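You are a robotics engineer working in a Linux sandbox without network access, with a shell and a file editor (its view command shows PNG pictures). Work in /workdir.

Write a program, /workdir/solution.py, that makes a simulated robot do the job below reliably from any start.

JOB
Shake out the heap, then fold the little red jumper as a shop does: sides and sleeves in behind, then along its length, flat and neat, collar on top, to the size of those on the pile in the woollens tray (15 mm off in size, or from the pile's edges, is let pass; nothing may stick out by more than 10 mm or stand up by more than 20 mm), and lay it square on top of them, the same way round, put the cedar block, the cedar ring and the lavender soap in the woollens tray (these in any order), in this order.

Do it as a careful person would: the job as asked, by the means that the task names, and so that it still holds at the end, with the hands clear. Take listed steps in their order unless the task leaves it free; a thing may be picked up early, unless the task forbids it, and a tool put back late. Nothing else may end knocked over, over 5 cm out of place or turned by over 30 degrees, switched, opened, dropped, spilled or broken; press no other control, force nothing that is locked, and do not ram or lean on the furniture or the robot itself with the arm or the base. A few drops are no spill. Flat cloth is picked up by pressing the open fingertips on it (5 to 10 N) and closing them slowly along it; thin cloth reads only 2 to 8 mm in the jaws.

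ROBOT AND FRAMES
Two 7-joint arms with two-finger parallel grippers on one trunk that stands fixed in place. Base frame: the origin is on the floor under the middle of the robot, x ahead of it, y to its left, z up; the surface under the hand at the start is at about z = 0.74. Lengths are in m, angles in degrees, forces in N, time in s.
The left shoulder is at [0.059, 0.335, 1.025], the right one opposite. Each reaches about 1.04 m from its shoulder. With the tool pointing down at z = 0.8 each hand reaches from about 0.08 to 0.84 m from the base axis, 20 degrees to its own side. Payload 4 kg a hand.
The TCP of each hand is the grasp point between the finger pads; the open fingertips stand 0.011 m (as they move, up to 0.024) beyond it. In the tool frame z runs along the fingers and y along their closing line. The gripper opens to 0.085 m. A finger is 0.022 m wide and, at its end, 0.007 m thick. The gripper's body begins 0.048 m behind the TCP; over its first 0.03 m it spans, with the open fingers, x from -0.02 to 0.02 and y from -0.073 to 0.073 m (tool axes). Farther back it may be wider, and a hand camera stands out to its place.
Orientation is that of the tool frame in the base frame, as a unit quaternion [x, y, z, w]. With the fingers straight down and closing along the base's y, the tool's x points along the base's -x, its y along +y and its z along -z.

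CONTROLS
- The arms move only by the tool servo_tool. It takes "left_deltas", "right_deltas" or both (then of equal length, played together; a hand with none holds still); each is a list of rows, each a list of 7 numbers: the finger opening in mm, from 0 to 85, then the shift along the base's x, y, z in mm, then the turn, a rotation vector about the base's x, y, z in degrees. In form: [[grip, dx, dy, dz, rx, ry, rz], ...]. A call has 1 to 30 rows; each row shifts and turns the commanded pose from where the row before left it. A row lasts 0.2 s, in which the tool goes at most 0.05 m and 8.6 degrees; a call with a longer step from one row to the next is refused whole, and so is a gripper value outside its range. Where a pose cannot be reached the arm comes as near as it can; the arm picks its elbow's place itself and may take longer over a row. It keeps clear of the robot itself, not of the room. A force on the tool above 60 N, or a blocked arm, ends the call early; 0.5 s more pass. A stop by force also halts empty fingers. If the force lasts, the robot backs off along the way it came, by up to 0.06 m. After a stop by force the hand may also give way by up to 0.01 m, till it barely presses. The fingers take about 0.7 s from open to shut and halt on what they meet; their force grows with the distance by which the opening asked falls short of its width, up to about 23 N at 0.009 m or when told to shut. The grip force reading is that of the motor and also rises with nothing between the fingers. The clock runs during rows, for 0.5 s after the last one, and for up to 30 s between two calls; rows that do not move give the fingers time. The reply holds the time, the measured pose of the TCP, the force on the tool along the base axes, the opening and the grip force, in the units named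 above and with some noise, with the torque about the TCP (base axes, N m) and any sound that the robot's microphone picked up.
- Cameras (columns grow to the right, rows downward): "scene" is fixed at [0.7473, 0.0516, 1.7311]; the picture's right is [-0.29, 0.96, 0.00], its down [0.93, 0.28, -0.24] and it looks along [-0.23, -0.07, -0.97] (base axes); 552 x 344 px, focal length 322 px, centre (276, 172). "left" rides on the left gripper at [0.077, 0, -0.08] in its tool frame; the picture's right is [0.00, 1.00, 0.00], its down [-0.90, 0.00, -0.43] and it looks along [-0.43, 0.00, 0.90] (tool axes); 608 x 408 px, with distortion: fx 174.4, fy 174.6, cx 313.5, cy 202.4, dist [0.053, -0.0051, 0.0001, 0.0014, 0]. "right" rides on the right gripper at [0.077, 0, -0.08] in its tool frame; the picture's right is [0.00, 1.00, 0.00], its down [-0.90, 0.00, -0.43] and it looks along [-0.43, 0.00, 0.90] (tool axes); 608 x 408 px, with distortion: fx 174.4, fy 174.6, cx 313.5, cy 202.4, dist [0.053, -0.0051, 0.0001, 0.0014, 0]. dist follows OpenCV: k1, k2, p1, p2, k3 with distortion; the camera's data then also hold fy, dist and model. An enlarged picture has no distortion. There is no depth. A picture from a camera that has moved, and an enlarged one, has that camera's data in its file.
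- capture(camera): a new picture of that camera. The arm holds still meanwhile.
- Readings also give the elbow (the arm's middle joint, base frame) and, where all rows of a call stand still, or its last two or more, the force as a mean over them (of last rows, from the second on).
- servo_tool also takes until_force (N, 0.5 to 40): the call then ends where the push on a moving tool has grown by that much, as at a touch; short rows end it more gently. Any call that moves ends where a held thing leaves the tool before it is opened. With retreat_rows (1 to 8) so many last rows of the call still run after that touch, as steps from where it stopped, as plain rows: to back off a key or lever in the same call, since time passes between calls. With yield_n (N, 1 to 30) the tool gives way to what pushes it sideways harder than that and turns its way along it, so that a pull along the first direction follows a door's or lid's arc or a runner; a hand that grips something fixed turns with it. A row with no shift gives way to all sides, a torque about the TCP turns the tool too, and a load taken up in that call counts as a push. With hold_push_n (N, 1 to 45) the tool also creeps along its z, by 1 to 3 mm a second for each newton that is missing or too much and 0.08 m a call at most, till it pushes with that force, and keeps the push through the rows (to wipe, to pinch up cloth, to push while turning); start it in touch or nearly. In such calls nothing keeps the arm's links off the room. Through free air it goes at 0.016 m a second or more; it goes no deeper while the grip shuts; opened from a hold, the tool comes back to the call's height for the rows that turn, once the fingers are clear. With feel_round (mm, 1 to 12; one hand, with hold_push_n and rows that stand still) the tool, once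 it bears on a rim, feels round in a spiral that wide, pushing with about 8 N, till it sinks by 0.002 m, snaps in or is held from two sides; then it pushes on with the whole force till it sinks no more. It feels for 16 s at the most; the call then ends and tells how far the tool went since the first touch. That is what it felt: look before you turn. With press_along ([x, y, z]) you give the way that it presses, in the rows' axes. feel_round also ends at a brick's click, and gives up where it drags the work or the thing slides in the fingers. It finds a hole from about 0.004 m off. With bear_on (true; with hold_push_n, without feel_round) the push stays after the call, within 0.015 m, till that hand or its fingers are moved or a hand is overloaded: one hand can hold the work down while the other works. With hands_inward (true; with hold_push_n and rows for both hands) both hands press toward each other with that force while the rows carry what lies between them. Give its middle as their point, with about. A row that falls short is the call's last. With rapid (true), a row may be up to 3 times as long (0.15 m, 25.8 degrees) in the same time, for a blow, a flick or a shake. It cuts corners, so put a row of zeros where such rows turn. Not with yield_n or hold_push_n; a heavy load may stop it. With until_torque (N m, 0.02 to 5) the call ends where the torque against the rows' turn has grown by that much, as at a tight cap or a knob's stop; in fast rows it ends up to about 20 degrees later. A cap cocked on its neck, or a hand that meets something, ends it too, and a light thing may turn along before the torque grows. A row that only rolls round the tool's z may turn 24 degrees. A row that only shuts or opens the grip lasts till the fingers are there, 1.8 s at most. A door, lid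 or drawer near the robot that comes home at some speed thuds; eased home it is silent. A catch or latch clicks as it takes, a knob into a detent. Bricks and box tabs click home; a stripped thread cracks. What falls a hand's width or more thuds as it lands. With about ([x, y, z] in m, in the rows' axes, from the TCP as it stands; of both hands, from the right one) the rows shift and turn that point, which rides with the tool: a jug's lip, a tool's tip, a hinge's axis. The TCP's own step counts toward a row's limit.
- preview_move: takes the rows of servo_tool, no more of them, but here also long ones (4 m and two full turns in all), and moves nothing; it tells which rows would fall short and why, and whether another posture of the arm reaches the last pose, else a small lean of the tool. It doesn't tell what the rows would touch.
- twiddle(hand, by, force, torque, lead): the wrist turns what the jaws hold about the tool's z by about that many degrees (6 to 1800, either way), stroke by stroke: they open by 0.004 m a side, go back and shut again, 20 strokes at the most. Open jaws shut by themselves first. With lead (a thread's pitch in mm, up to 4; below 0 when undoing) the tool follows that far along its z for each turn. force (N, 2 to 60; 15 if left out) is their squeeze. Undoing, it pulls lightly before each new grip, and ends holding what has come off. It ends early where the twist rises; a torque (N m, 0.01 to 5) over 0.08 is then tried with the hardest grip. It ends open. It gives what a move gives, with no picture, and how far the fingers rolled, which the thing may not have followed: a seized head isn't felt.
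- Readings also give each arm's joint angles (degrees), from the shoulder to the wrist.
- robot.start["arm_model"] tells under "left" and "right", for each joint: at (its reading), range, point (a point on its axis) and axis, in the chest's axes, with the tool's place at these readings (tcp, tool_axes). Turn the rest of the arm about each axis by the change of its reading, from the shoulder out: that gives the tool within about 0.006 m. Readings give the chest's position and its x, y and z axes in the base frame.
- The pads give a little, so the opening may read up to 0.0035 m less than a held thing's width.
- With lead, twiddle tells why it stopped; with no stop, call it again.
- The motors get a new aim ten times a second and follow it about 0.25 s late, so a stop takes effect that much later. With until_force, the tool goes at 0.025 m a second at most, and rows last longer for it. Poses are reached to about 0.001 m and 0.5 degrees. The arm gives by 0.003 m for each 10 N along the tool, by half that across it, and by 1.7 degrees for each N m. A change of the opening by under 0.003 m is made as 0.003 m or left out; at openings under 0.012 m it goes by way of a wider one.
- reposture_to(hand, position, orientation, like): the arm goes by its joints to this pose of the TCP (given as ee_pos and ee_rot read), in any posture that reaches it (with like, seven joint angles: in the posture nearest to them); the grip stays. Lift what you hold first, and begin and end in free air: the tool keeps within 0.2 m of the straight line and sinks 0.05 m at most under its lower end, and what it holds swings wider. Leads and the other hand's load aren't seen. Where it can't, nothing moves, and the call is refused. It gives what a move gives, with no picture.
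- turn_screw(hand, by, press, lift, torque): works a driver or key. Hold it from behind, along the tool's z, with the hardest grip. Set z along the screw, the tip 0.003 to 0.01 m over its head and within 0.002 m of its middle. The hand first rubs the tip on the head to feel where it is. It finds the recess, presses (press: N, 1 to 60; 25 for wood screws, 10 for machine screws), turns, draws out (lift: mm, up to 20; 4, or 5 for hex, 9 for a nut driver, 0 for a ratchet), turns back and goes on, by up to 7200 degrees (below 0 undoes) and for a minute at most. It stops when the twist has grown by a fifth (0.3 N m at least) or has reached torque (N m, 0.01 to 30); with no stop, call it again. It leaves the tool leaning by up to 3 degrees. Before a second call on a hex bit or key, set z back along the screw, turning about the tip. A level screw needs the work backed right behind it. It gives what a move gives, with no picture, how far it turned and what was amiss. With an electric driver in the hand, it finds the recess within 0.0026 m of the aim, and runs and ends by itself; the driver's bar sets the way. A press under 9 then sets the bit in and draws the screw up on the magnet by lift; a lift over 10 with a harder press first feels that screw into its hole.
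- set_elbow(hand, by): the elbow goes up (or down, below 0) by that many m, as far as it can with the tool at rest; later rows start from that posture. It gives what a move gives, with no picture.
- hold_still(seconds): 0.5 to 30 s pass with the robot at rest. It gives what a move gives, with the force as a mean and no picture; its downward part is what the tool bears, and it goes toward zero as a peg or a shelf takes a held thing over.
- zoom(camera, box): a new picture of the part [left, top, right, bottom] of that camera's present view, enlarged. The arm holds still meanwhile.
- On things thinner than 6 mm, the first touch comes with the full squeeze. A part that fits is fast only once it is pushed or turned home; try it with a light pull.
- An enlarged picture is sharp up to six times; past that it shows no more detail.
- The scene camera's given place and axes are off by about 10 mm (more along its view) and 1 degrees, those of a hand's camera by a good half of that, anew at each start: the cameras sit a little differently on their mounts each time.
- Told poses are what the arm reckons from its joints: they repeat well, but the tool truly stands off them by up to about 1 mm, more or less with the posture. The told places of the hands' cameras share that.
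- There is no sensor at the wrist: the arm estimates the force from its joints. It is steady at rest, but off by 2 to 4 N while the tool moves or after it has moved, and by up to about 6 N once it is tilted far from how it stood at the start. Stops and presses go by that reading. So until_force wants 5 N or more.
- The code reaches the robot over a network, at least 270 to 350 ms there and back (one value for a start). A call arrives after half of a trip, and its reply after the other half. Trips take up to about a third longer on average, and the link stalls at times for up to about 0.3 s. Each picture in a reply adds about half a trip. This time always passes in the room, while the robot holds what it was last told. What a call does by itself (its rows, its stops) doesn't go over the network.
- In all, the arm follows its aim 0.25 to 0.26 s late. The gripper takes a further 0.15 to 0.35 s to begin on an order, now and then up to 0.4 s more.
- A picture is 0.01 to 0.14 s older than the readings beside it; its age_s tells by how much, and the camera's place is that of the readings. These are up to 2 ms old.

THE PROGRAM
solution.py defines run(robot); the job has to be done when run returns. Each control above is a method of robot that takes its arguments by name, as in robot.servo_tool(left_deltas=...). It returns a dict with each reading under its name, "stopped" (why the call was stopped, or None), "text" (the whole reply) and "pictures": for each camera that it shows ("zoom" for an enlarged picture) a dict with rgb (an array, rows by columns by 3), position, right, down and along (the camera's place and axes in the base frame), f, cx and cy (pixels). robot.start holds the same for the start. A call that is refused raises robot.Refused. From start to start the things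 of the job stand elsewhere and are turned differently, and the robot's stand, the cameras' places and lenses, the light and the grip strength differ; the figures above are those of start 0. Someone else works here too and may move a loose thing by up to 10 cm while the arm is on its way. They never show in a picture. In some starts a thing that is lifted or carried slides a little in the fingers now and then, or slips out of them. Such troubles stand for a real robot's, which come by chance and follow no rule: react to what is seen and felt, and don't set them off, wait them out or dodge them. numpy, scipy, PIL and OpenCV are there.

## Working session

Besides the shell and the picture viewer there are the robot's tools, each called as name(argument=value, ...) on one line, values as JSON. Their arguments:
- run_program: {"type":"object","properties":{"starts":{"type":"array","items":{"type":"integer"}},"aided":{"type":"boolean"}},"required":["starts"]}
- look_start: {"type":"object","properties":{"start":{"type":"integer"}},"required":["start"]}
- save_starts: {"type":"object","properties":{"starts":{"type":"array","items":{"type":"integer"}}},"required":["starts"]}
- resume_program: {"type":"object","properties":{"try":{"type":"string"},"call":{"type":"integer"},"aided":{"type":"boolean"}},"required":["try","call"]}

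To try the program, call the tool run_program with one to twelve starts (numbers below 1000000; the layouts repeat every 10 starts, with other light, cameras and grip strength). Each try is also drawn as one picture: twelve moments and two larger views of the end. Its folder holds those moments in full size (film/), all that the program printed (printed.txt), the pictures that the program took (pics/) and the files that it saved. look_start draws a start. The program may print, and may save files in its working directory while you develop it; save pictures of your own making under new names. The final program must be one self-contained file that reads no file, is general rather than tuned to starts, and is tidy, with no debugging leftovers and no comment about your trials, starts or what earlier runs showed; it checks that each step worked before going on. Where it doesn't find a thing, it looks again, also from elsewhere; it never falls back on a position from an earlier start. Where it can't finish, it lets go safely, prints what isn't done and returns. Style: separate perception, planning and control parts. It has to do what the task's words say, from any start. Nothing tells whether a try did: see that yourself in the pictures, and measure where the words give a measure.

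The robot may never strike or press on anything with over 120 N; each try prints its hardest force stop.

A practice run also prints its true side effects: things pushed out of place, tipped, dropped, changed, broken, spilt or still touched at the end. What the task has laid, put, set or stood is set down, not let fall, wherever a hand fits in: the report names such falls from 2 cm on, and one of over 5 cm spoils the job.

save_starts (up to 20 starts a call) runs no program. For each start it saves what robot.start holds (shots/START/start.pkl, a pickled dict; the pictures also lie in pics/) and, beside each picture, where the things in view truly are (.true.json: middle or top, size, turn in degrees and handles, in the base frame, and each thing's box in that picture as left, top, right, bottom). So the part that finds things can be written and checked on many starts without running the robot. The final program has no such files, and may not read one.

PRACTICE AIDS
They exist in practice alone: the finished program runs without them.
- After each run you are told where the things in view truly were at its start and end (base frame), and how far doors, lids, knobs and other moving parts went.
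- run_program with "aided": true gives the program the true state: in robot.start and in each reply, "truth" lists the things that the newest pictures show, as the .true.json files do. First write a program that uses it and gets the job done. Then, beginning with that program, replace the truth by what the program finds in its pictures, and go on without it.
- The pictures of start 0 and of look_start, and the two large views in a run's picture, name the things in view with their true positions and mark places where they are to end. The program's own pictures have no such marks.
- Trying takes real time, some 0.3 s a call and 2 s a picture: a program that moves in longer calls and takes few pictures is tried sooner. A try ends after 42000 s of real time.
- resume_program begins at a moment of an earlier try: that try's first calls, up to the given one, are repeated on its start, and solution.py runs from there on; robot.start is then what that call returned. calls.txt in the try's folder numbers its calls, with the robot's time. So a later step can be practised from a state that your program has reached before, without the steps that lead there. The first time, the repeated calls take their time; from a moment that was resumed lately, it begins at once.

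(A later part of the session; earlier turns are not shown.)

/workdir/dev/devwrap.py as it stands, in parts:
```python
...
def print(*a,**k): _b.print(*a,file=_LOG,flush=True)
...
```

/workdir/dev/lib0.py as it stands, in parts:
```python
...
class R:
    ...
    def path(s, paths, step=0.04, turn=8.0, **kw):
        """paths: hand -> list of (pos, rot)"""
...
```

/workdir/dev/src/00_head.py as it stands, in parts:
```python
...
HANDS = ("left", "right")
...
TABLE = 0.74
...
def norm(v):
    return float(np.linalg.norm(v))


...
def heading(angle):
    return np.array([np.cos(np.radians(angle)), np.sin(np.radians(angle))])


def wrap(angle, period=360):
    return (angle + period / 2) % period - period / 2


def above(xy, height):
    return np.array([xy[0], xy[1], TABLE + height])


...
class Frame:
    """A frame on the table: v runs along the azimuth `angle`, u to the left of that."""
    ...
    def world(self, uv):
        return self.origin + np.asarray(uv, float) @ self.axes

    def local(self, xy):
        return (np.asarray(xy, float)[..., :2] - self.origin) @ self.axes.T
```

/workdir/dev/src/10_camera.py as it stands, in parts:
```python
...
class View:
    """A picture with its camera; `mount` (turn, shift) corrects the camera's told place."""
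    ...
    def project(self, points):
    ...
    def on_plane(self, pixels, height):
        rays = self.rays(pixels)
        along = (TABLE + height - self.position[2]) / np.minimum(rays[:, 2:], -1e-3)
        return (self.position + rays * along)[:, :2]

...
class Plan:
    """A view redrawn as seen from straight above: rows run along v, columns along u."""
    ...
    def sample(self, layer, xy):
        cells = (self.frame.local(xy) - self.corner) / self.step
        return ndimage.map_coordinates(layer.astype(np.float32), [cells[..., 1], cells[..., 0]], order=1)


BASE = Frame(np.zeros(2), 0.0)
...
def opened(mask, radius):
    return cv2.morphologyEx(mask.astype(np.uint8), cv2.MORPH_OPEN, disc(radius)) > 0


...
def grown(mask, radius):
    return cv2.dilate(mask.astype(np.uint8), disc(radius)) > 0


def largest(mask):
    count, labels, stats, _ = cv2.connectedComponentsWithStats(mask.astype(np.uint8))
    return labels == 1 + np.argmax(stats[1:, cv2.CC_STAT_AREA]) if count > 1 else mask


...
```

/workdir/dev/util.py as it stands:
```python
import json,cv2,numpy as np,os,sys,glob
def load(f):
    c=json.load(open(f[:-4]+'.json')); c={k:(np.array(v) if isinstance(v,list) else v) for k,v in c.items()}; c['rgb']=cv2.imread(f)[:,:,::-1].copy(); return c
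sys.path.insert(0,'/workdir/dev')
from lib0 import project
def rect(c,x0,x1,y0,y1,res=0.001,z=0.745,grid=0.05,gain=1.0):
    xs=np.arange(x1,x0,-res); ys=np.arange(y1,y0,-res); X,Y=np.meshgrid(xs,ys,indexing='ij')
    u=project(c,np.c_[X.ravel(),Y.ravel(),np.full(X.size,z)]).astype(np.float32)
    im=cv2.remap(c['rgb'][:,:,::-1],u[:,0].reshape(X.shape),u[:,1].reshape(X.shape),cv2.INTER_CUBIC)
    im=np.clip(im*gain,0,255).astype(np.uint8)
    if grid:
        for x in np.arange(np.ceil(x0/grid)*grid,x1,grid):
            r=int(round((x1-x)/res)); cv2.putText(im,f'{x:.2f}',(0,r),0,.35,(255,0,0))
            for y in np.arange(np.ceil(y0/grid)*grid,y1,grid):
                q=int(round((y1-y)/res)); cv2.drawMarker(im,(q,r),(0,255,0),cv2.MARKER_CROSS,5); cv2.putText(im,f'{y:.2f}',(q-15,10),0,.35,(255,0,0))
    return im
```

View /workdir/dev/m.png

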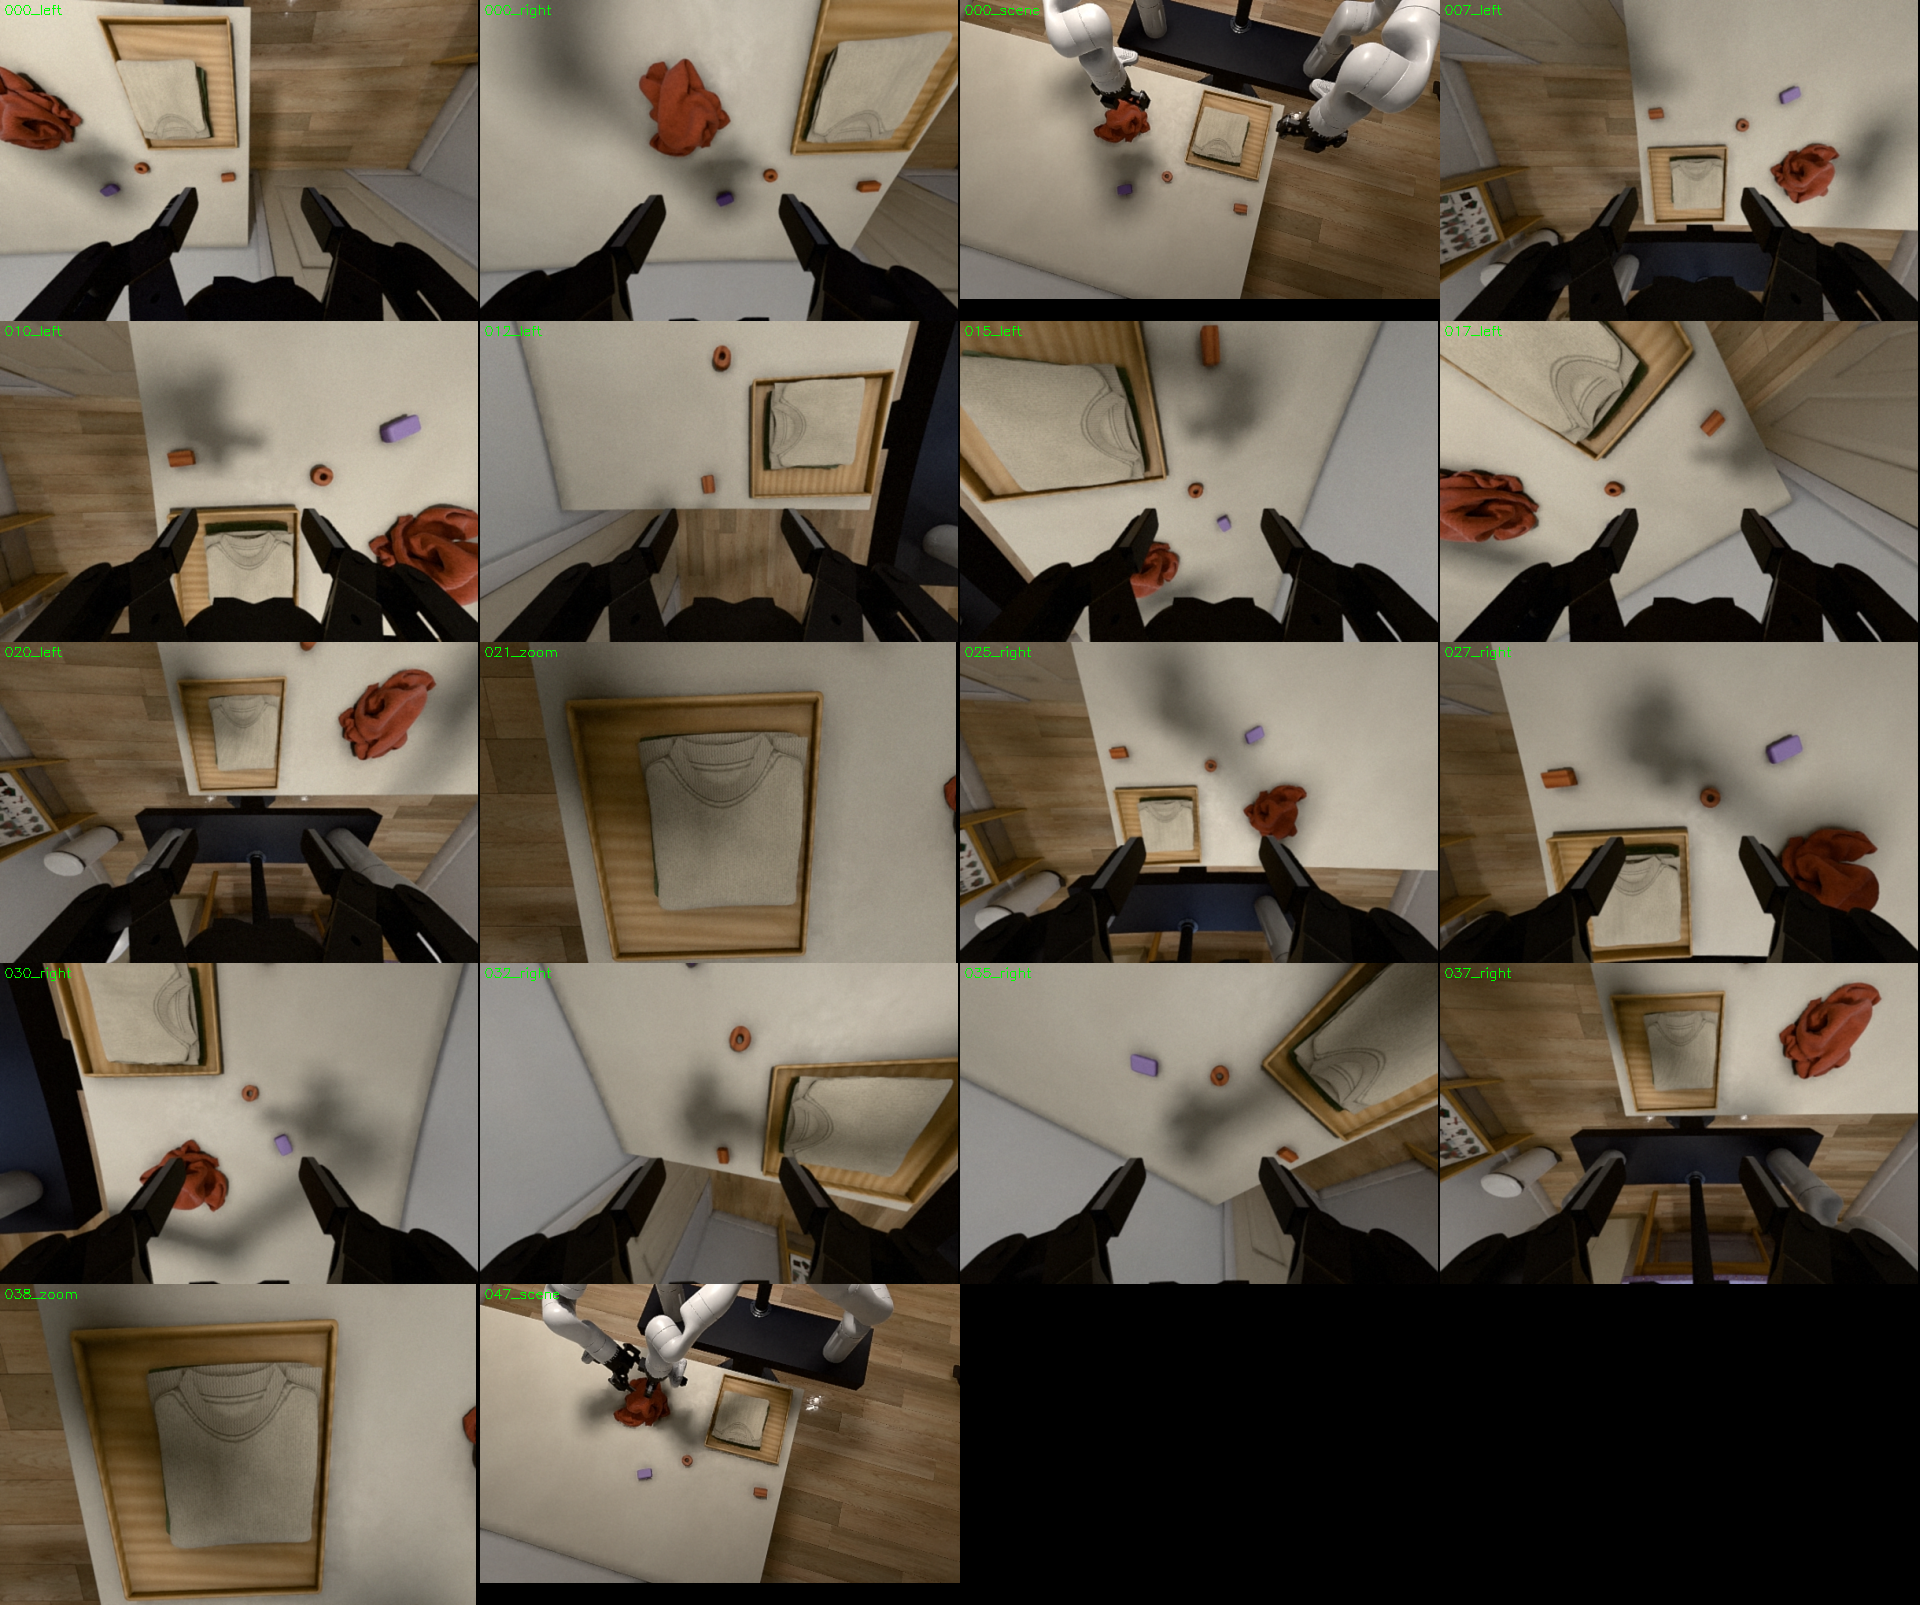

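```bash
cd /workdir/dev; cat > src/15_things.py <<'EOF'


def tints(plan):
    """How much redder and how much bluer than the table each cell is."""
    logs = np.log(cv2.GaussianBlur(plan.rgb, (0, 0), 1.0) + 4)
    red, blue = logs[..., 0] - logs[..., 1], logs[..., 2] - logs[..., 1]
    pale = plan.seen & (np.abs(red) < 0.17) & (logs[..., 1] > np.log(45))
    if not pale.any():
        return red, blue
    return red - np.median(red[pale]), blue - np.median(blue[pale])


@dataclass
class Thing:
    """A small thing: its middle on the table and the azimuth of its long side."""
    name: str
    xy: np.ndarray
    angle: float
    pixel: np.ndarray
    view: View


THING_SIZE = {"cedar block": (0.045, 0.028, 0.020), "cedar ring": (0.037, 0.037, 0.017),
              "lavender soap": (0.050, 0.032, 0.020)}
THING_MIDDLE = 0.0095


def silhouette(plan, name, xy, angle, floor):
    """The cells that a small thing would cover if it lay there."""
    length, width, height = THING_SIZE[name]
    if name == "cedar ring":
        outline = length / 2 * heading(np.arange(0, 360, 15)).T
    else:
        outline = np.array([[1, 1], [1, -1], [-1, -1], [-1, 1]]) * [width / 2, length / 2]
    eye, level = plan.view.position[:2], plan.view.position[2] - TABLE
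    points = np.vstack([eye + (Frame(xy, angle).world(outline) - eye) * (level - plan.height) / (level - z)
                        for z in (floor + 0.002, floor + height - 0.001)])
    cells = np.round(16 * (plan.frame.local(points) - plan.corner) / plan.step).astype(np.int32)
    return cv2.fillConvexPoly(np.zeros(plan.seen.shape, np.uint8), cv2.convexHull(cells), 1, shift=4) > 0


def find_things(view, x_range=(0.5, 0.92), y_range=(-0.45, 0.3), floor=0.0):
    """The small things that this view shows whole, by name."""
    plan = Plan(view, BASE, y_range, x_range, floor + THING_MIDDLE)
    red, blue = tints(plan)
    lit = plan.seen & (plan.rgb.max(-1) > 26)
    best = {}
    for names, layer, level in ((["lavender soap"], blue, 0.2), (["cedar block", "cedar ring"], red, 0.33)):
        count, labels, stats, _ = cv2.connectedComponentsWithStats(opened(lit & (layer > level), 2).astype(np.uint8))
        for label in range(1, count):
            left, top, columns, rows, area = stats[label]
            if not 500 < area < 3800:
                continue
            middle = plan.corner + np.array([left + columns / 2, top + rows / 2]) * plan.step
            patch = Plan(view, BASE, middle[0] + np.array([-0.05, 0.05]), middle[1] + np.array([-0.05, 0.05]),
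                         plan.height)
            blob = plan.sample(labels == label, BASE.world(patch.uv)) > 0.5
            solid = ndimage.binary_fill_holes(blob)
            if not patch.seen[grown(solid, 3)].all():
                continue
            xy = patch.points(solid).mean(0)
            for name in names:
                shapes = {angle: silhouette(patch, name, xy, angle, floor)
                          for angle in ([0] if name == "cedar ring" else range(0, 180, 4))}
                fit, angle = max(((shape & solid).sum() / (shape | solid).sum(), a) for a, shape in shapes.items())
                if fit > max(0.7, best.get(name, (0,))[0]):
                    best[name] = fit, label, Thing(name, xy, angle, view.project(above(xy, plan.height))[0], view)
    block, ring = best.get("cedar block"), best.get("cedar ring")
    if block and ring and block[1] == ring[1]:
        del best["cedar block" if block[0] < ring[0] else "cedar ring"]
    return {name: thing for name, (_, _, thing) in best.items()}
EOF
cat > t1.py <<'EOF'
import sys,glob,pickle,json,importlib.util,time
sys.path.insert(0,'/workdir/dev')
import numpy as np,cv2
from util import load
exec(''.join(open(f).read() for f in sorted(glob.glob('/workdir/dev/src/*.py'))))
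np.set_printoptions(precision=1, suppress=True, linewidth=200)
def truth(s):
    T=json.load(open(glob.glob(f'/workdir/shots/{s}/pics/*scene.true.json')[0])); T=T['things'] if isinstance(T,dict) else T
    out={}
    for f in glob.glob(f'/workdir/shots/{s}/pics/*.true.json'):
        T=json.load(open(f)); T=T['things'] if isinstance(T,dict) else T
        for t in T:
            if 'folded' not in t['name'] or t['centre'][2]>0.77: out[t['name']]=t
    return out
EOF
cat > t2.py <<'EOF'
exec(open('/workdir/dev/t1.py').read())
print(truth(0)['cedar block'])
for s in (0,1,3,4,11,13,14,16):
    T=truth(s)
    for f in sorted(glob.glob(f'/workdir/runs/005_start{s}/pics/*t.png')):
        t0=time.time(); th=find_things(View(load(f)))
        print(s,f[-13:],f'{time.time()-t0:.2f}',{k[-5:]:(1000*(t.xy-T[k]['centre'][:2]),round(wrap(t.angle-T[k].get('yaw_deg',T[k].get('turn_deg',0)),180))) for k,t in th.items()})
EOF
python3 t2.py | sed 's/array//g' | head -70
```

```text
{'name': 'cedar block', 'centre': [0.666, 0.179, 0.75], 'size': [0.045, 0.028, 0.02], 'yaw': -82.0, 'tilt': 0, 'foot_top_z': [0.74, 0.76], 'box': [281, 218, 299, 232]}
0 /000_left.png 0.11 {' soap': (([ 6. , -9.3]), -60), ' ring': (([ 4.2, -4.4]), 0), 'block': (([ 6.5, -0.6]), 84)}
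0 000_right.png 0.10 {' soap': (([ 4. , -7.8]), -68), ' ring': (([ 0.3, -4.1]), 0), 'block': (([0.4, 0.7]), 84)}
0 /007_left.png 0.09 {' soap': (([-5.3, -2.4]), -68), ' ring': (([-4.1, -1.8]), 0), 'block': (([-2.5, -0.8]), -88)}
0 /010_left.png 0.09 {' soap': (([-2.7, -3.1]), -68), ' ring': (([-1.7, -2.8]), 0), 'block': (([-0.2, -0. ]), -84)}
0 /012_left.png 0.09 {' ring': (([-1.8,  2.8]), 0), 'block': (([0.4, 3.6]), -84)}
0 /015_left.png 0.09 {' soap': (([ 2.6, -9.8]), -64), ' ring': (([ 1.4, -4.3]), 0), 'block': (([ 3.4, -2.1]), -88)}
0 /017_left.png 0.08 {' ring': (([ 2.3, -3.6]), 0), 'block': (([4.5, 0.6]), -88)}
0 /020_left.png 0.07 {}
0 025_right.png 0.09 {' soap': (([3.4, 2. ]), -64), ' ring': (([1.6, 5.1]), 0), 'block': (([ 4.1, 16.4]), -88)}
0 027_right.png 0.09 {' soap': (([ 1.6, -4.1]), -64), ' ring': (([-1.9,  1.1]), 0), 'block': (([ 0.8, 18.7]), -84)}
0 030_right.png 0.08 {' soap': (([-3.7, -4.4]), -64), ' ring': (([-5.8,  0.7]), 0)}
0 032_right.png 0.09 {' ring': (([ 4.5, -6.5]), 0), 'block': (([7.1, 6.2]), -88)}
0 035_right.png 0.09 {' soap': (([  4.6, -12.8]), -64), ' ring': (([ 0.6, -5.3]), 0), 'block': (([3. , 3.6]), 88)}
0 037_right.png 0.07 {}
1 /000_left.png 0.10 {' soap': (([  8.5, -15.1]), -80), 'block': (([ 7. , -8.9]), -44), ' ring': (([  6.4, -16.2]), 0)}
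1 000_right.png 0.09 {' soap': (([ 5.6, 10.1]), -76), ' ring': (([4.4, 8.4]), 0)}
1 /007_left.png 0.09 {' soap': (([ 3.7, -2.5]), -80), 'block': (([3.6, 2.1]), -48), ' ring': (([ 3.4, -4.4]), 0)}
1 /010_left.png 0.09 {' soap': (([ 2.7, -2.5]), -80), 'block': (([0.9, 5.3]), -48), ' ring': (([ 2.7, -6.5]), 0)}
1 /012_left.png 0.09 {' soap': (([ 5.3, -7.3]), -80), 'block': (([ 5. , -1.9]), -48), ' ring': (([ 4.9, -9.9]), 0)}
1 /015_left.png 0.09 {' soap': (([ 0.5, -0.1]), -80), 'block': (([0.2, 4.7]), -48), ' ring': (([ 0.1, -3.2]), 0)}
1 /017_left.png 0.09 {' soap': (([-1.3, -7.8]), -76), 'block': (([-1.8, -1.8]), -48), ' ring': (([ -2. , -10.7]), 0)}
1 /020_left.png 0.07 {}
1 025_right.png 0.09 {' soap': (([ 0.4, -7.3]), -84), 'block': (([-0.2, -4.7]), -52), ' ring': (([ 1. , -8.4]), 0)}
1 027_right.png 0.09 {' soap': (([-0.5, -6.3]), -80), 'block': (([-1.6, -2. ]), -48), ' ring': (([-0.4, -8. ]), 0)}
1 030_right.png 0.09 {' soap': (([8.3, 1.8]), -80), 'block': (([7.2, 5. ]), -48), ' ring': (([ 8.6, -0.4]), 0)}
1 032_right.png 0.09 {' soap': (([-6.5, -0. ]), -80), 'block': (([-7.9,  1.4]), -48), ' ring': (([-6.4, -2. ]), 0)}
1 035_right.png 0.09 {' soap': (([-4.4,  7.8]), -84), 'block': (([-5.3, 11.9]), -48), ' ring': (([-3.9,  6.7]), 0)}
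1 037_right.png 0.07 {}
3 /000_left.png 0.09 {' soap': (([ 3.1, -1.4]), -72), ' ring': (([-30. , 291.5]), 0)}
3 000_right.png 0.09 {' soap': (([3.3, 2.1]), -80), 'block': (([ 0.5, -1.4]), 88), ' ring': (([1.2, 2. ]), 0)}
3 /007_left.png 0.09 {' soap': (([-8.3, -0.5]), -88), ' ring': (([-10.2,   1.2]), 0)}
3 /010_left.png 0.09 {' soap': (([-4.1,  1.2]), 88), 'block': (([-3.5, -4.6]), -84), ' ring': (([-7.2,  3.5]), 0)}
3 /012_left.png 0.09 {' soap': (([-3. ,  7.9]), -88), ' ring': (([-36.7, 295.9]), 0)}
3 /015_left.png 0.09 {' soap': (([ 1.8, -5.4]), -80), 'block': (([ 1.9, -8.9]), -76)}
3 /017_left.png 0.09 {' soap': (([ 4.6, -1.5]), -80), 'block': (([ 5.8, -3.7]), -76)}
3 /020_left.png 0.07 {}
3 025_right.png 0.09 {' soap': (([-5.9, -4.1]), -88), 'block': (([-7.9, -6.5]), -84), ' ring': (([-7.5, -2.7]), 0)}
3 027_right.png 0.09 {' soap': (([-2.7, -3.3]), -88), 'block': (([-5.3, -8.2]), -84), ' ring': (([-5.2, -0.9]), 0)}
3 030_right.png 0.09 {' soap': (([ 4.1, -4.9]), -84), ' ring': (([ 1.7, -3.9]), 0)}
3 032_right.png 0.09 {' soap': (([-2.7,  6.5]), -84), 'block': (([-5.8,  1.7]), -80), ' ring': (([-5.7,  8.1]), 0)}
3 035_right.png 0.09 {' soap': (([2.3, 6.1]), -84), ' ring': (([0.1, 7.2]), 0)}
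3 038_right.png 0.07 {}
4 /000_left.png 0.09 {' soap': (([ -1.5, -11.4]), -72), ' ring': (([-2.2, -3.1]), 0), 'block': (([ 4.7, -1. ]), 76)}
4 000_right.png 0.08 {' ring': (([-4.7, 11.2]), 0), 'block': (([-1. , 16.7]), 80)}
4 /007_left.png 0.09 {' soap': (([  0.8, -13.6]), -80), ' ring': (([ 2.3, -6.4]), 0), 'block': (([ 5.9, -3.5]), 88)}
4 /010_left.png 0.09 {' soap': (([  1.5, -16.6]), -80), ' ring': (([ 3.5, -5.2]), 0), 'block': (([ 7.1, -0.4]), -88)}
4 /012_left.png 0.08 {' ring': (([-5.1, -5.4]), 0), 'block': (([ 0.4, -1.3]), -80)}
4 /015_left.png 0.09 {' soap': (([ 4.5, -8.4]), -76), ' ring': (([3.6, 3.6]), 0), 'block': (([8.8, 7.8]), -84)}
4 /017_left.png 0.08 {' ring': (([-2.2,  3.3]), 0), 'block': (([3.9, 7.4]), -84)}
4 /020_left.png 0.07 {}
4 025_right.png 0.09 {' soap': (([ 8.2, -7.4]), -76), ' ring': (([ 7.9, -4.6]), 0), 'block': (([ 9.2, -3.1]), 88)}
4 027_right.png 0.09 {' soap': (([ 8. , -8.3]), -80), ' ring': (([ 6.7, -2.8]), 0), 'block': (([ 9. , -0.2]), 88)}
4 030_right.png 0.08 {' soap': (([6.1, 4.5]), -76), ' ring': (([4.8, 8.5]), 0)}
4 032_right.png 0.09 {' ring': (([-3.8, -6.7]), 0), 'block': (([-3.5, -6.7]), 84)}
4 035_right.png 0.09 {' soap': (([-7.2, -3. ]), -76), ' ring': (([-8.7, -1.5]), 0)}
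4 037_right.png 0.07 {}
11 /000_left.png 0.09 {' soap': (([  3.6, -12.7]), -76), 'block': (([ 2.3, -8.7]), -40), ' ring': (([  0.3, -12. ]), 0)}
11 000_right.png 0.10 {'block': (([-8.4, -8.6]), -40), ' ring': (([-11.4,  -5.2]), 0)}
11 /007_left.png 0.09 {' soap': (([0.7, 0.2]), -80), 'block': (([1.7, 3.4]), -52), ' ring': (([0.6, 0. ]), 0)}
11 /010_left.png 0.09 {' soap': (([-0.4,  1. ]), -80), 'block': (([-0.1,  5.6]), -48), ' ring': (([-0.7, -0.1]), 0)}
11 /012_left.png 0.09 {' soap': (([ 4.9, -4.7]), -80), 'block': (([ 5.9, -1.2]), -48), ' ring': (([ 4.5, -5.8]), 0)}
11 /015_left.png 0.09 {' soap': (([-3.1, -1.8]), -80), 'block': (([-1.7,  0.4]), -52), ' ring': (([-3.8, -2.5]), 0)}
11 /017_left.png 0.10 {' soap': (([-2.9, -7.6]), -76), 'block': (([-1.6, -4. ]), -48), ' ring': (([-3.8, -7.6]), 0)}
11 /020_left.png 0.07 {}
11 025_right.png 0.09 {' soap': (([ 4.5, -1.8]), -80), 'block': (([ 5.9, -2.3]), -44), ' ring': (([ 5. , -0.1]), 0)}
11 027_right.png 0.09 {' soap': (([ 4. , -2.1]), -84), 'block': (([ 5.4, -3.1]), -56), ' ring': (([3.6, 0.7]), 0)}
11 030_right.png 0.09 {' soap': (([-1.9,  2.5]), -88), 'block': (([-0.6,  2. ]), -48), ' ring': (([-2.1,  3.6]), 0)}
11 032_right.png 0.09 {' soap': (([ 0.2, -5.1]), -80), 'block': (([ 1.2, -8.1]), -48), ' ring': (([-0.2, -3.4]), 0)}
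11 035_right.png 0.09 {' soap': (([-3.4, -8.3]), -84), 'block': (([-1.4, -9.7]), -44), ' ring': (([-3.3, -5.4]), 0)}
```

```bash
cd /workdir/dev; cat > t3.py <<'EOF'
exec(open('/workdir/dev/t1.py').read())
rows=[]
for s in (0,3,4,13,14,16):
    T=truth(s)
    for k in ('cedar block','cedar ring','lavender soap'):
        row=[]
        for f in sorted(glob.glob(f'/workdir/runs/005_start{s}/pics/*t.png')):
            x,y=T[k]['centre'][:2]
            p=Plan(View(load(f)),BASE,(y-.04,y+.04),(x-.04,x+.04),0.0095); r,b=tints(p)
            im=np.clip(p.rgb*1.4,0,255).astype(np.uint8)[:,:,::-1].copy()
            m=(b>.2 if 'soap' in k else r>.33).astype(np.uint8)
            cv2.drawContours(im,cv2.findContours(m,cv2.RETR_LIST,cv2.CHAIN_APPROX_NONE)[0],-1,(0,255,0),1)
            row.append(im[:80,:80])
        rows.append(np.hstack(row))
cv2.imwrite('m.png',np.vstack(rows)); print(T)
EOF
python3 t3.py
```

```text
{'little red jumper': {'name': 'little red jumper', 'centre': [0.459, -0.317, 0.764], 'corners': [[0.386, -0.365, 0.743], [0.504, -0.387, 0.753], [0.556, -0.259, 0.742], [0.382, -0.219, 0.742]], 'top_z': 0.828, 'own_corners': [[0.446, -0.414, 0.745], [0.371, -0.232, 0.743], [0.435, -0.275, 0.748], [0.514, -0.312, 0.743]], 'lies_open': 0.2, 'neck': [0.393, -0.341, 0.741], 'box': [-7, 98, 93, 203]}, 'cedar block': {'name': 'cedar block', 'centre': [0.639, 0.174, 0.75], 'size': [0.045, 0.028, 0.02], 'yaw': -99.0, 'tilt': 0, 'foot_top_z': [0.74, 0.76], 'box': [267, 217, 285, 231]}, 'woollens tray': {'name': 'woollens tray', 'centre': [0.429, 0.065, 0.751], 'size': [0.27, 0.29, 0.022], 'yaw': -85.0, 'tilt': 0, 'foot_top_z': [0.74, 0.762], 'box': [100, 36, 288, 208]}, 'cedar ring': {'name': 'cedar ring', 'centre': [0.694, 0.072, 0.748], 'size': [0.038, 0.036, 0.017],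 'yaw': 86.0, 'tilt': 0, 'foot_top_z': [0.74, 0.757], 'box': [233, 233, 249, 246]}, 'lavender soap': {'name': 'lavender soap', 'centre': [0.692, -0.176, 0.75], 'size': [0.05, 0.032, 0.02], 'yaw': -76.0, 'tilt': 0, 'foot_top_z': [0.74, 0.76], 'box': [135, 234, 162, 250]}, 'folded jumper': {'name': 'folded jumper', 'centre': [0.451, 0.037, 0.783], 'size': [0.184, 0.183, 0.026], 'yaw': -84.0, 'tilt': 0, 'foot_top_z': [0.771, 0.796], 'box': [128, 96, 251, 195]}}
```

View /workdir/dev/m.png

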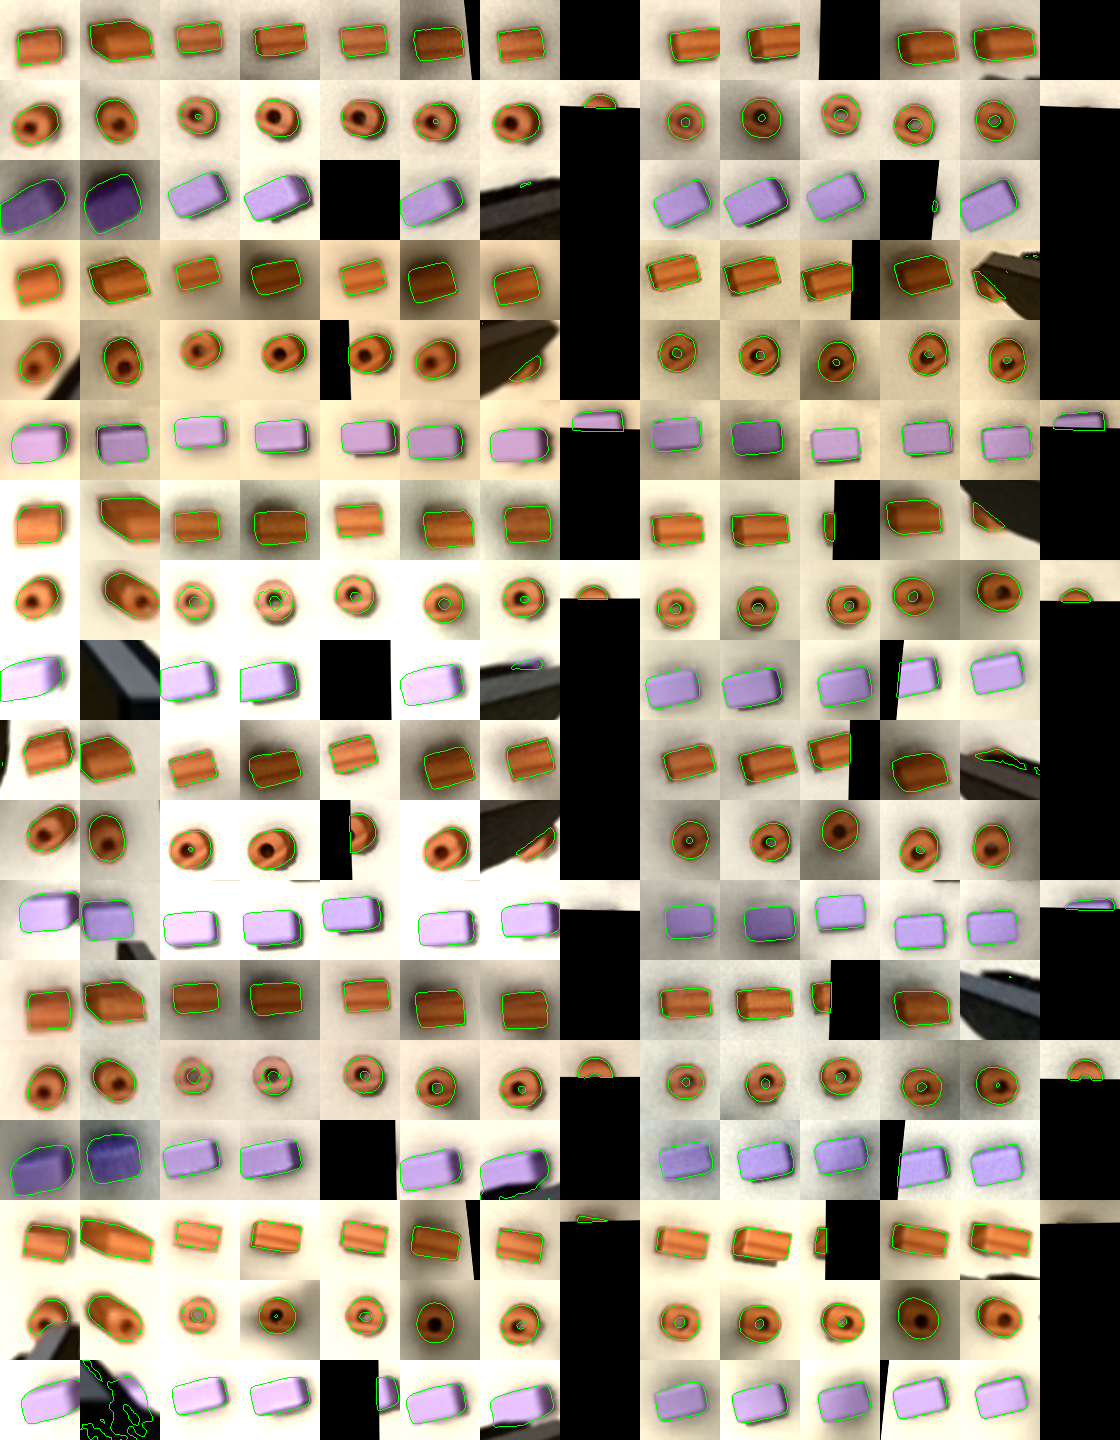

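```bash
cd /workdir/dev; python3 - <<'EOF'
s=open('src/15_things.py').read()
i=s.index('def find_things')
s=s[:i]+'''def find_things(view, x_range=(0.5, 0.92), y_range=(-0.45, 0.3), floor=0.0):
    """The small things that this view shows whole."""
    plan = Plan(view, BASE, y_range, x_range, floor + THING_MIDDLE)
    red, blue = tints(plan)
    lit = plan.seen & (plan.rgb.max(-1) > 26)
    things = []
    for names, mask in ((["lavender soap"], blue > 0.2), (["cedar block", "cedar ring"], red > 0.33)):
        count, labels, stats, _ = cv2.connectedComponentsWithStats(opened(lit & mask, 2).astype(np.uint8))
        for label in range(1, count):
            left, top, columns, rows, area = stats[label]
            if not 500 < area < 3800:
                continue
            u, v = plan.corner + np.array([left + columns / 2, top + rows / 2]) * plan.step
            patch = Plan(view, BASE, (u - 0.05, u + 0.05), (v - 0.05, v + 0.05), plan.height)
            solid = ndimage.binary_fill_holes(plan.sample(labels == label, BASE.world(patch.uv)) > 0.5)
            if not patch.seen[grown(solid, 3)].all():
                continue
            xy = patch.points(solid).mean(0)
            fits = []
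            for name in names:
                for angle in [0] if name == "cedar ring" else range(0, 180, 3):
                    shape = grown(silhouette(patch, name, xy, angle, floor), 1)
                    fits.append(((shape & solid).sum() / (shape | solid).sum(), name, angle))
            fit, name, angle = max(fits)
            if fit > 0.78:
                things.append(Thing(name, xy, angle, view.project(above(xy, plan.height))[0], view))
    return things


def calibrate(sightings):
    """How each hand camera sits on its mount, from (hand, thing) sightings out of several poses."""
    places, groups = [], []
    for _, thing in sightings:
        near = [i for i, place in enumerate(places) if norm(place - thing.xy) < 0.033]
        groups.append(near[0] if near else len(places))
        if not near:
            places.append(thing.xy)
    spread = np.tile([0.009] * 3 + [0.004] * 3, 2)

    def misfit(x):
        mounts = dict(zip(HANDS, x[:12].reshape(2, 6)))
        misses = [View(thing.view.picture, mounts[hand]).on_plane([thing.pixel], THING_MIDDLE)[0]
                  - x[12:].reshape(-1, 2)[group] for (hand, thing), group in zip(sightings, groups)]
        return np.r_[np.ravel(misses) / 0.0007, 0.5 * x[:12] / spread]

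    fit = least_squares(misfit, np.r_[np.zeros(12), np.ravel(places)], loss="soft_l1", x_scale=0.005)
    fit = least_squares(misfit, fit.x, loss="cauchy", f_scale=1.5, x_scale=0.005)
    return dict(zip(HANDS, fit.x[:12].reshape(2, 6)))
'''
open('src/15_things.py','w').write(s)
EOF
cat > t2.py <<'EOF'
exec(open('/workdir/dev/t1.py').read())
use=eval(sys.argv[1]); M={}
for s in (0,1,3,4,11,13,14,16):
    T=truth(s); P=np.array([T[k]['centre'][:2] for k in THING_SIZE])
    F={h:sorted(glob.glob(f'/workdir/runs/005_start{s}/pics/*{h}.png')) for h in HANDS}
    t0=time.time()
    S=[(h,t) for h in HANDS for i in use for t in find_things(View(load(F[h][i])))]
    m=calibrate(S); M[s]=m; t1=time.time()
    E=[];A=[];bad=0
    for h in HANDS:
        for f in F[h]:
            for t in find_things(View(load(f),m[h])):
                j=np.argmin(np.linalg.norm(P-t.xy,axis=1)); E.append(1000*(t.xy-P[j])); k=list(THING_SIZE)[j]
                bad+=k!=t.name
                if j!=1: A.append(wrap(t.angle-T[k]['yaw'],180))
    E=np.array(E)
    print(s,len(S),f'{t1-t0:.1f}s','mean',E.mean(0),'sd',E.std(0),'max',np.abs(E).max(0),'bad',bad,'ang',np.std(A).round(1),np.abs(A).max(),[np.r_[np.degrees(m[h][:3]),1000*m[h][3:]] for h in HANDS])
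pickle.dump(M,open('mounts5.pkl','wb'))
EOF
python3 t2.py '[0,1,3,4]'| sed 's/array//g'; python3 t2.py '[0,1,2,3,4,5]' | sed 's/array//g'
```

```text
0 11 0.9s mean [-0.7 -1.6] sd [1.  1.8] max [2.4 4.2] bad 0 ang 5.5 11.0 [([ 1.1,  0.2, -0. , -2.4,  5. ,  1.3]), ([0.1, 0.5, 0.4, 2.2, 0.6, 9.9])]
1 22 1.0s mean [-0.1 -0.8] sd [0.6 0.5] max [1.5 1.7] bad 0 ang 5.3 9.0 [([ 0. ,  0.3, -0.1,  0.1, -2.9, 17. ]), ([-0.2, -0.5,  0.1, -3.8, -3.6,  8. ])]
3 2 0.7s mean [-3.1 -3. ] sd [3.4 1.5] max [5.9 4.1] bad 0 ang 0.0 4.0 [([0., 0., 0., 0., 0., 0.]), ([-0., -0., -0., -0., -0., -0.])]
4 9 0.7s mean [ 0.7 -0.3] sd [0.8 1.7] max [2.2 3.2] bad 1 ang 31.3 85.0 [([ 0.3, -0.1, -0.7, -2.7,  1. , 10.2]), ([ 0.2, -0.4, -0.1, -2.1,  7.6,  2.7])]
11 12 0.8s mean [ 0.6 -0.7] sd [0.7 0.8] max [1.8 2.5] bad 0 ang 5.5 9.0 [([-0.3,  0.3, -0.7,  3.1, -4.7,  9.1]), ([-0.3, -0. ,  0.1,  0.3,  4.3, -4.5])]
13 7 0.8s mean [ 1.3 -0.1] sd [0.9 0.6] max [2.5 1.4] bad 0 ang 5.1 9.0 [([-0.5, -0.5, -0.1, -3.9,  2.8,  2.9]), ([-0.1,  0.2,  0.1,  7.8,  0.2, -2.7])]
14 9 0.8s mean [1.3 0.5] sd [0.9 0.9] max [3.  1.9] bad 0 ang 5.0 10.0 [([ 0.1, -0.1, -0. , -5.8, -4.7,  5.1]), ([-0.4,  0.1, -0.4,  4.9, -2. , -5.4])]
16 2 0.7s mean [ 1.5 -0.5] sd [2.7 2.6] max [4.9 3.9] bad 0 ang 1.5 7.0 [([ 0.1, -0.1, -0.1, -1.4, -0.9, -0.2]), ([ 0.1, -0.1,  0. , -1.3, -0.9, -0.1])]
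0 18 1.3s mean [-0.7 -1.7] sd [0.8 1. ] max [1.7 3. ] bad 0 ang 5.7 10.0 [([ 0.8,  0.3,  0.1, -3.3,  2.5,  1.1]), ([-0.4,  0.8,  0.5,  0.1, -3.5, 11.1])]
1 34 1.5s mean [ 0.1 -0.9] sd [0.6 0.6] max [1.8 2.1] bad 0 ang 4.7 9.0 [([ 0.2,  0.1, -0.2,  1.6, -1.4, 17.3]), ([-0.2, -0.4,  0.2, -4.8, -3.9,  8.4])]
3 3 1.1s mean [-0.2 -0.2] sd [1.4 1. ] max [2.  1.7] bad 0 ang 3.0 5.0 [([0., 0., 0., 0., 0., 0.]), ([ 0.3, -0.1, -0.1, -1.2, -3.1, -0.5])]
4 16 1.3s mean [ 0.4 -0.4] sd [0.2 0.9] max [0.8 1.9] bad 1 ang 33.7 85.0 [([ 0.6,  0.1, -0.6, -3.7,  3.3, 12.3]), ([ 0. , -0.3, -0.1, -2.3,  6.1,  5.2])]
11 21 1.4s mean [ 0.5 -1. ] sd [0.6 0.6] max [2.4 2.2] bad 0 ang 5.2 12.0 [([-0.1,  0.2, -0.7,  3.8, -3. ,  8.1]), ([-0.5,  0. ,  0.1,  0.3,  3.2, -7.7])]
13 13 1.2s mean [ 1.2 -0.5] sd [0.4 0.5] max [1.6 1.1] bad 0 ang 4.2 9.0 [([-0. , -0.5, -0.3, -3.4,  7.1,  2.4]), ([ 0.4,  0.4, -0.4,  8.1,  4.2, -2.7])]
14 15 1.2s mean [0.9 0.2] sd [0.5 0.7] max [1.8 1.7] bad 0 ang 5.2 10.0 [([ 0.3, -0.1,  0.2, -6. , -3.1,  3.8]), ([-0.2,  0.3, -0.1,  3.5, -0.1, -2.4])]
numpy/_core/_methods.py:222: RuntimeWarning: Degrees of freedom <= 0 for slice
  ret = _var(a, axis=axis, dtype=dtype, out=out, ddof=ddof,
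numpy/_core/_methods.py:180: RuntimeWarning: invalid value encountered in divide
  arrmean = um.true_divide(arrmean, div, out=arrmean,
numpy/_core/_methods.py:214: RuntimeWarning: invalid value encountered in scalar divide
  ret = ret.dtype.type(ret / rcount)
Traceback (most recent call last):
  File "/workdir/dev/t2.py", line 17, in <module>
    print(s,len(S),f'{t1-t0:.1f}s','mean',E.mean(0),'sd',E.std(0),'max',np.abs(E).max(0),'bad',bad,'ang',np.std(A).round(1),np.abs(A).max(),[np.r_[np.degrees(m[h][:3]),1000*m[h][3:]] for h in HANDS])
                                                                                                                            ~~~~~~~~~~~~~^^
ValueError: zero-size array to reduction operation maximum which has no identity
```

```bash
cd /workdir/dev; cat > t3.py <<'EOF'
exec(open('/workdir/dev/t1.py').read())
T=truth(3); f='/workdir/runs/005_start3/pics/025_right.png'; view=View(load(f)); out=[]
for k in THING_SIZE:
    x,y=T[k]['centre'][:2]
    p=Plan(view,BASE,(y-.05,y+.05),(x-.05,x+.05),0.0095); r,b=tints(p)
    m=ndimage.binary_fill_holes(largest(b>.2 if 'soap' in k else r>.33)); xy=p.points(m).mean(0)
    sh=silhouette(p,k,xy,T[k]['yaw'],0); print(k,m.sum(),sh.sum(),(m&sh).sum()/(m|sh).sum(),p.seen.shape,THING_SIZE[k],T[k])
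    im=np.clip(p.rgb*1.2,0,255).astype(np.uint8)[:100,:100,::-1].copy()
    for mm,c in((m,(0,255,0)),(sh,(255,0,0))): cv2.drawContours(im,cv2.findContours(mm.astype(np.uint8),cv2.RETR_LIST,cv2.CHAIN_APPROX_NONE)[0],-1,c,1)
    out.append(im)
cv2.imwrite('m.png',cv2.resize(np.hstack(out),None,fx=3,fy=3))
EOF
python3 t3.py
```

```text
cedar block 1327 1755 0.7561253561253561 (101, 101) (0.045, 0.028, 0.02) {'name': 'cedar block', 'centre': [0.713, 0.145, 0.75], 'size': [0.045, 0.028, 0.02], 'yaw': -75.0, 'tilt': 0, 'foot_top_z': [0.74, 0.76], 'box': [291, 249, 307, 262]}
cedar ring 1094 1261 0.8675654242664552 (101, 101) (0.037, 0.037, 0.017) {'name': 'cedar ring', 'centre': [0.747, -0.148, 0.748], 'size': [0.038, 0.036, 0.017], 'yaw': 127.0, 'tilt': 0, 'foot_top_z': [0.74, 0.757], 'box': [195, 258, 212, 271]}
lavender soap 1573 1761 0.8932424758659853 (101, 100) (0.05, 0.032, 0.02) {'name': 'lavender soap', 'centre': [0.632, -0.105, 0.75], 'size': [0.05, 0.032, 0.02], 'yaw': -85.0, 'tilt': 0, 'foot_top_z': [0.74, 0.76], 'box': [198, 227, 220, 240]}
```

View /workdir/dev/m.png

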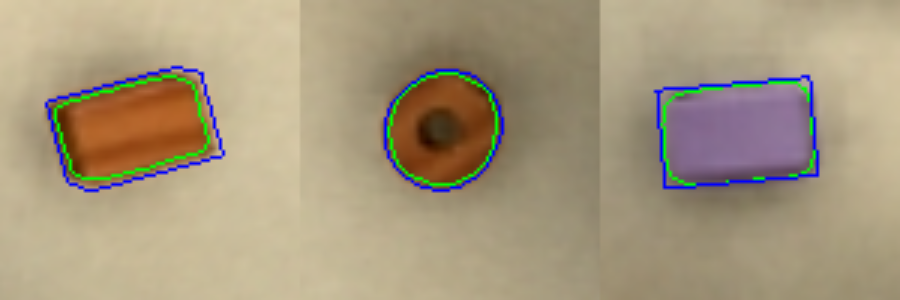

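```bash
cd /workdir/dev; python3 - <<'EOF'
s=open('src/15_things.py').read()
s=s.replace("shape = grown(silhouette(patch, name, xy, angle, floor), 1)","shape = silhouette(patch, name, xy, angle, floor)")
s=s.replace("    length, width, height = THING_SIZE[name]\n","    length, width, height = np.array(THING_SIZE[name]) - ROUNDING\n")
s=s.replace("for z in (floor + 0.002, floor + height - 0.001)])","for z in (floor + ROUNDING / 2, floor + ROUNDING / 2 + height)])")
s=s.replace("THING_MIDDLE = 0.0095\n","THING_MIDDLE = 0.0095\nROUNDING = 0.003     # what the rounded edges take off the outline\n")
open('src/15_things.py','w').write(s)
EOF
python3 t2.py '[0,1,3,4]'| sed 's/array//g'; python3 t2.py '[0,1,2,3,4,5]' | sed 's/array//g'
```

```text
0 21 1.2s mean [ 0.1 -0.9] sd [1.1 1.5] max [2.1 3.5] bad 0 ang 3.1 11.0 [([ 0.8,  0.3,  0. , -3. ,  2.3,  1. ]), ([ 0. ,  0.7,  0.4,  1.4, -0.3, 10.9])]
1 24 1.2s mean [ 0.5 -0.6] sd [0.6 1.1] max [2.  2.8] bad 0 ang 1.5 4.0 [([ 0.1,  0.3, -0.2,  0.5, -1.9, 16.5]), ([-0.1, -0.1,  0.4, -6.9, -2.6,  6.7])]
3 21 1.1s mean [ 0.1 -0.5] sd [0.8 0.7] max [1.7 2.3] bad 0 ang 2.5 6.0 [([ 0.1,  0.4, -0.4, -3.9, -3.5, -6. ]), ([ 0. ,  0. ,  0.2, -4.4, -3.9, -7.2])]
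4 20 1.1s mean [ 0.5 -0.4] sd [0.6 1.4] max [2.1 3.3] bad 0 ang 2.9 8.0 [([ 0.6,  0. , -0.6, -3.7,  4.2, 10.8]), ([ 0.2, -0.2, -0. , -2.7,  7.9,  5.1])]
11 23 1.1s mean [ 0.5 -0.8] sd [0.6 0.6] max [2.2 2.5] bad 0 ang 2.4 9.0 [([-0.3,  0.3, -0.6,  2.5, -4.1,  7.7]), ([-0.8,  0. ,  0.1,  0.5,  1. , -7.3])]
13 22 1.8s mean [ 1.1 -0.5] sd [0.5 0.6] max [2.3 1.9] bad 0 ang 1.9 4.0 [([-0.1, -0.4, -0.2, -4.1,  6. ,  2.3]), ([ 0.1,  0.4, -0.3,  7.7,  2. , -3.9])]
14 20 1.3s mean [1.  0.4] sd [0.5 0.9] max [2.1 1.9] bad 0 ang 2.8 8.0 [([ 0.3, -0.1,  0.2, -6.6, -2.8,  3.1]), ([ 0. , -0. , -0.2,  6.1,  1. , -1.6])]
16 20 1.1s mean [0.  0.8] sd [0.6 0.9] max [1.2 2.1] bad 0 ang 3.0 9.0 [([-0.1, -0.3, -0.1, -0.8, -4. , -5.4]), ([ 0.1,  0.3, -0.2, -3. ,  2.5,  0.4])]
0 32 1.7s mean [ 0.1 -0.9] sd [1.1 1.3] max [1.6 3.4] bad 0 ang 3.2 11.0 [([ 0.8,  0.3,  0. , -3.1,  2. ,  1.1]), ([-0.3,  0.7,  0.4,  1.4, -3.1, 11.2])]
1 36 1.7s mean [ 0.4 -0.7] sd [0.6 0.8] max [1.7 2.6] bad 0 ang 2.0 5.0 [([ 0.2,  0.1, -0.2,  1.6, -1.4, 17.3]), ([-0.2, -0.3,  0.3, -5.6, -3.7,  7.8])]
3 31 1.4s mean [ 0.2 -0.6] sd [0.5 0.7] max [1.  2.7] bad 0 ang 2.9 6.0 [([ 0.4,  0.3, -0.4, -3.2, -1.4, -6.3]), ([ 0.2,  0.1,  0.3, -4.7, -2.1, -7.5])]
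4 30 1.3s mean [ 0.4 -0.4] sd [0.5 1.1] max [1.3 2.8] bad 0 ang 3.7 11.0 [([ 0.5,  0. , -0.7, -3.7,  3.3, 11.4]), ([-0.1, -0.3, -0.1, -2.1,  5.5,  5.3])]
11 35 1.7s mean [ 0.5 -0.7] sd [0.6 0.6] max [2.4 2.3] bad 0 ang 2.2 6.0 [([-0.2,  0.2, -0.7,  3.5, -3.4,  8. ]), ([-0.7,  0. , -0. ,  0.7,  2.1, -7.7])]
13 32 2.2s mean [ 1.1 -0.4] sd [0.5 0.7] max [2.1 1.8] bad 0 ang 2.0 5.0 [([-0.1, -0.4, -0.2, -4. ,  6.3,  2.3]), ([ 0.2,  0.5, -0.3,  7.3,  3.1, -3.8])]
14 30 2.3s mean [1.  0.4] sd [0.6 0.8] max [2.1 2. ] bad 0 ang 2.9 8.0 [([ 0.3, -0.1,  0.2, -6.5, -3.2,  3.2]), ([ 0.1,  0. , -0.2,  5.3,  1.7, -1.6])]
16 32 1.7s mean [-0.   0.7] sd [0.5 0.8] max [1.6 2.1] bad 0 ang 2.9 9.0 [([-0.1, -0.3, -0.1, -0.8, -3.8, -5.2]), ([ 0.2,  0.4, -0.2, -3.5,  3.8,  0.9])]
```

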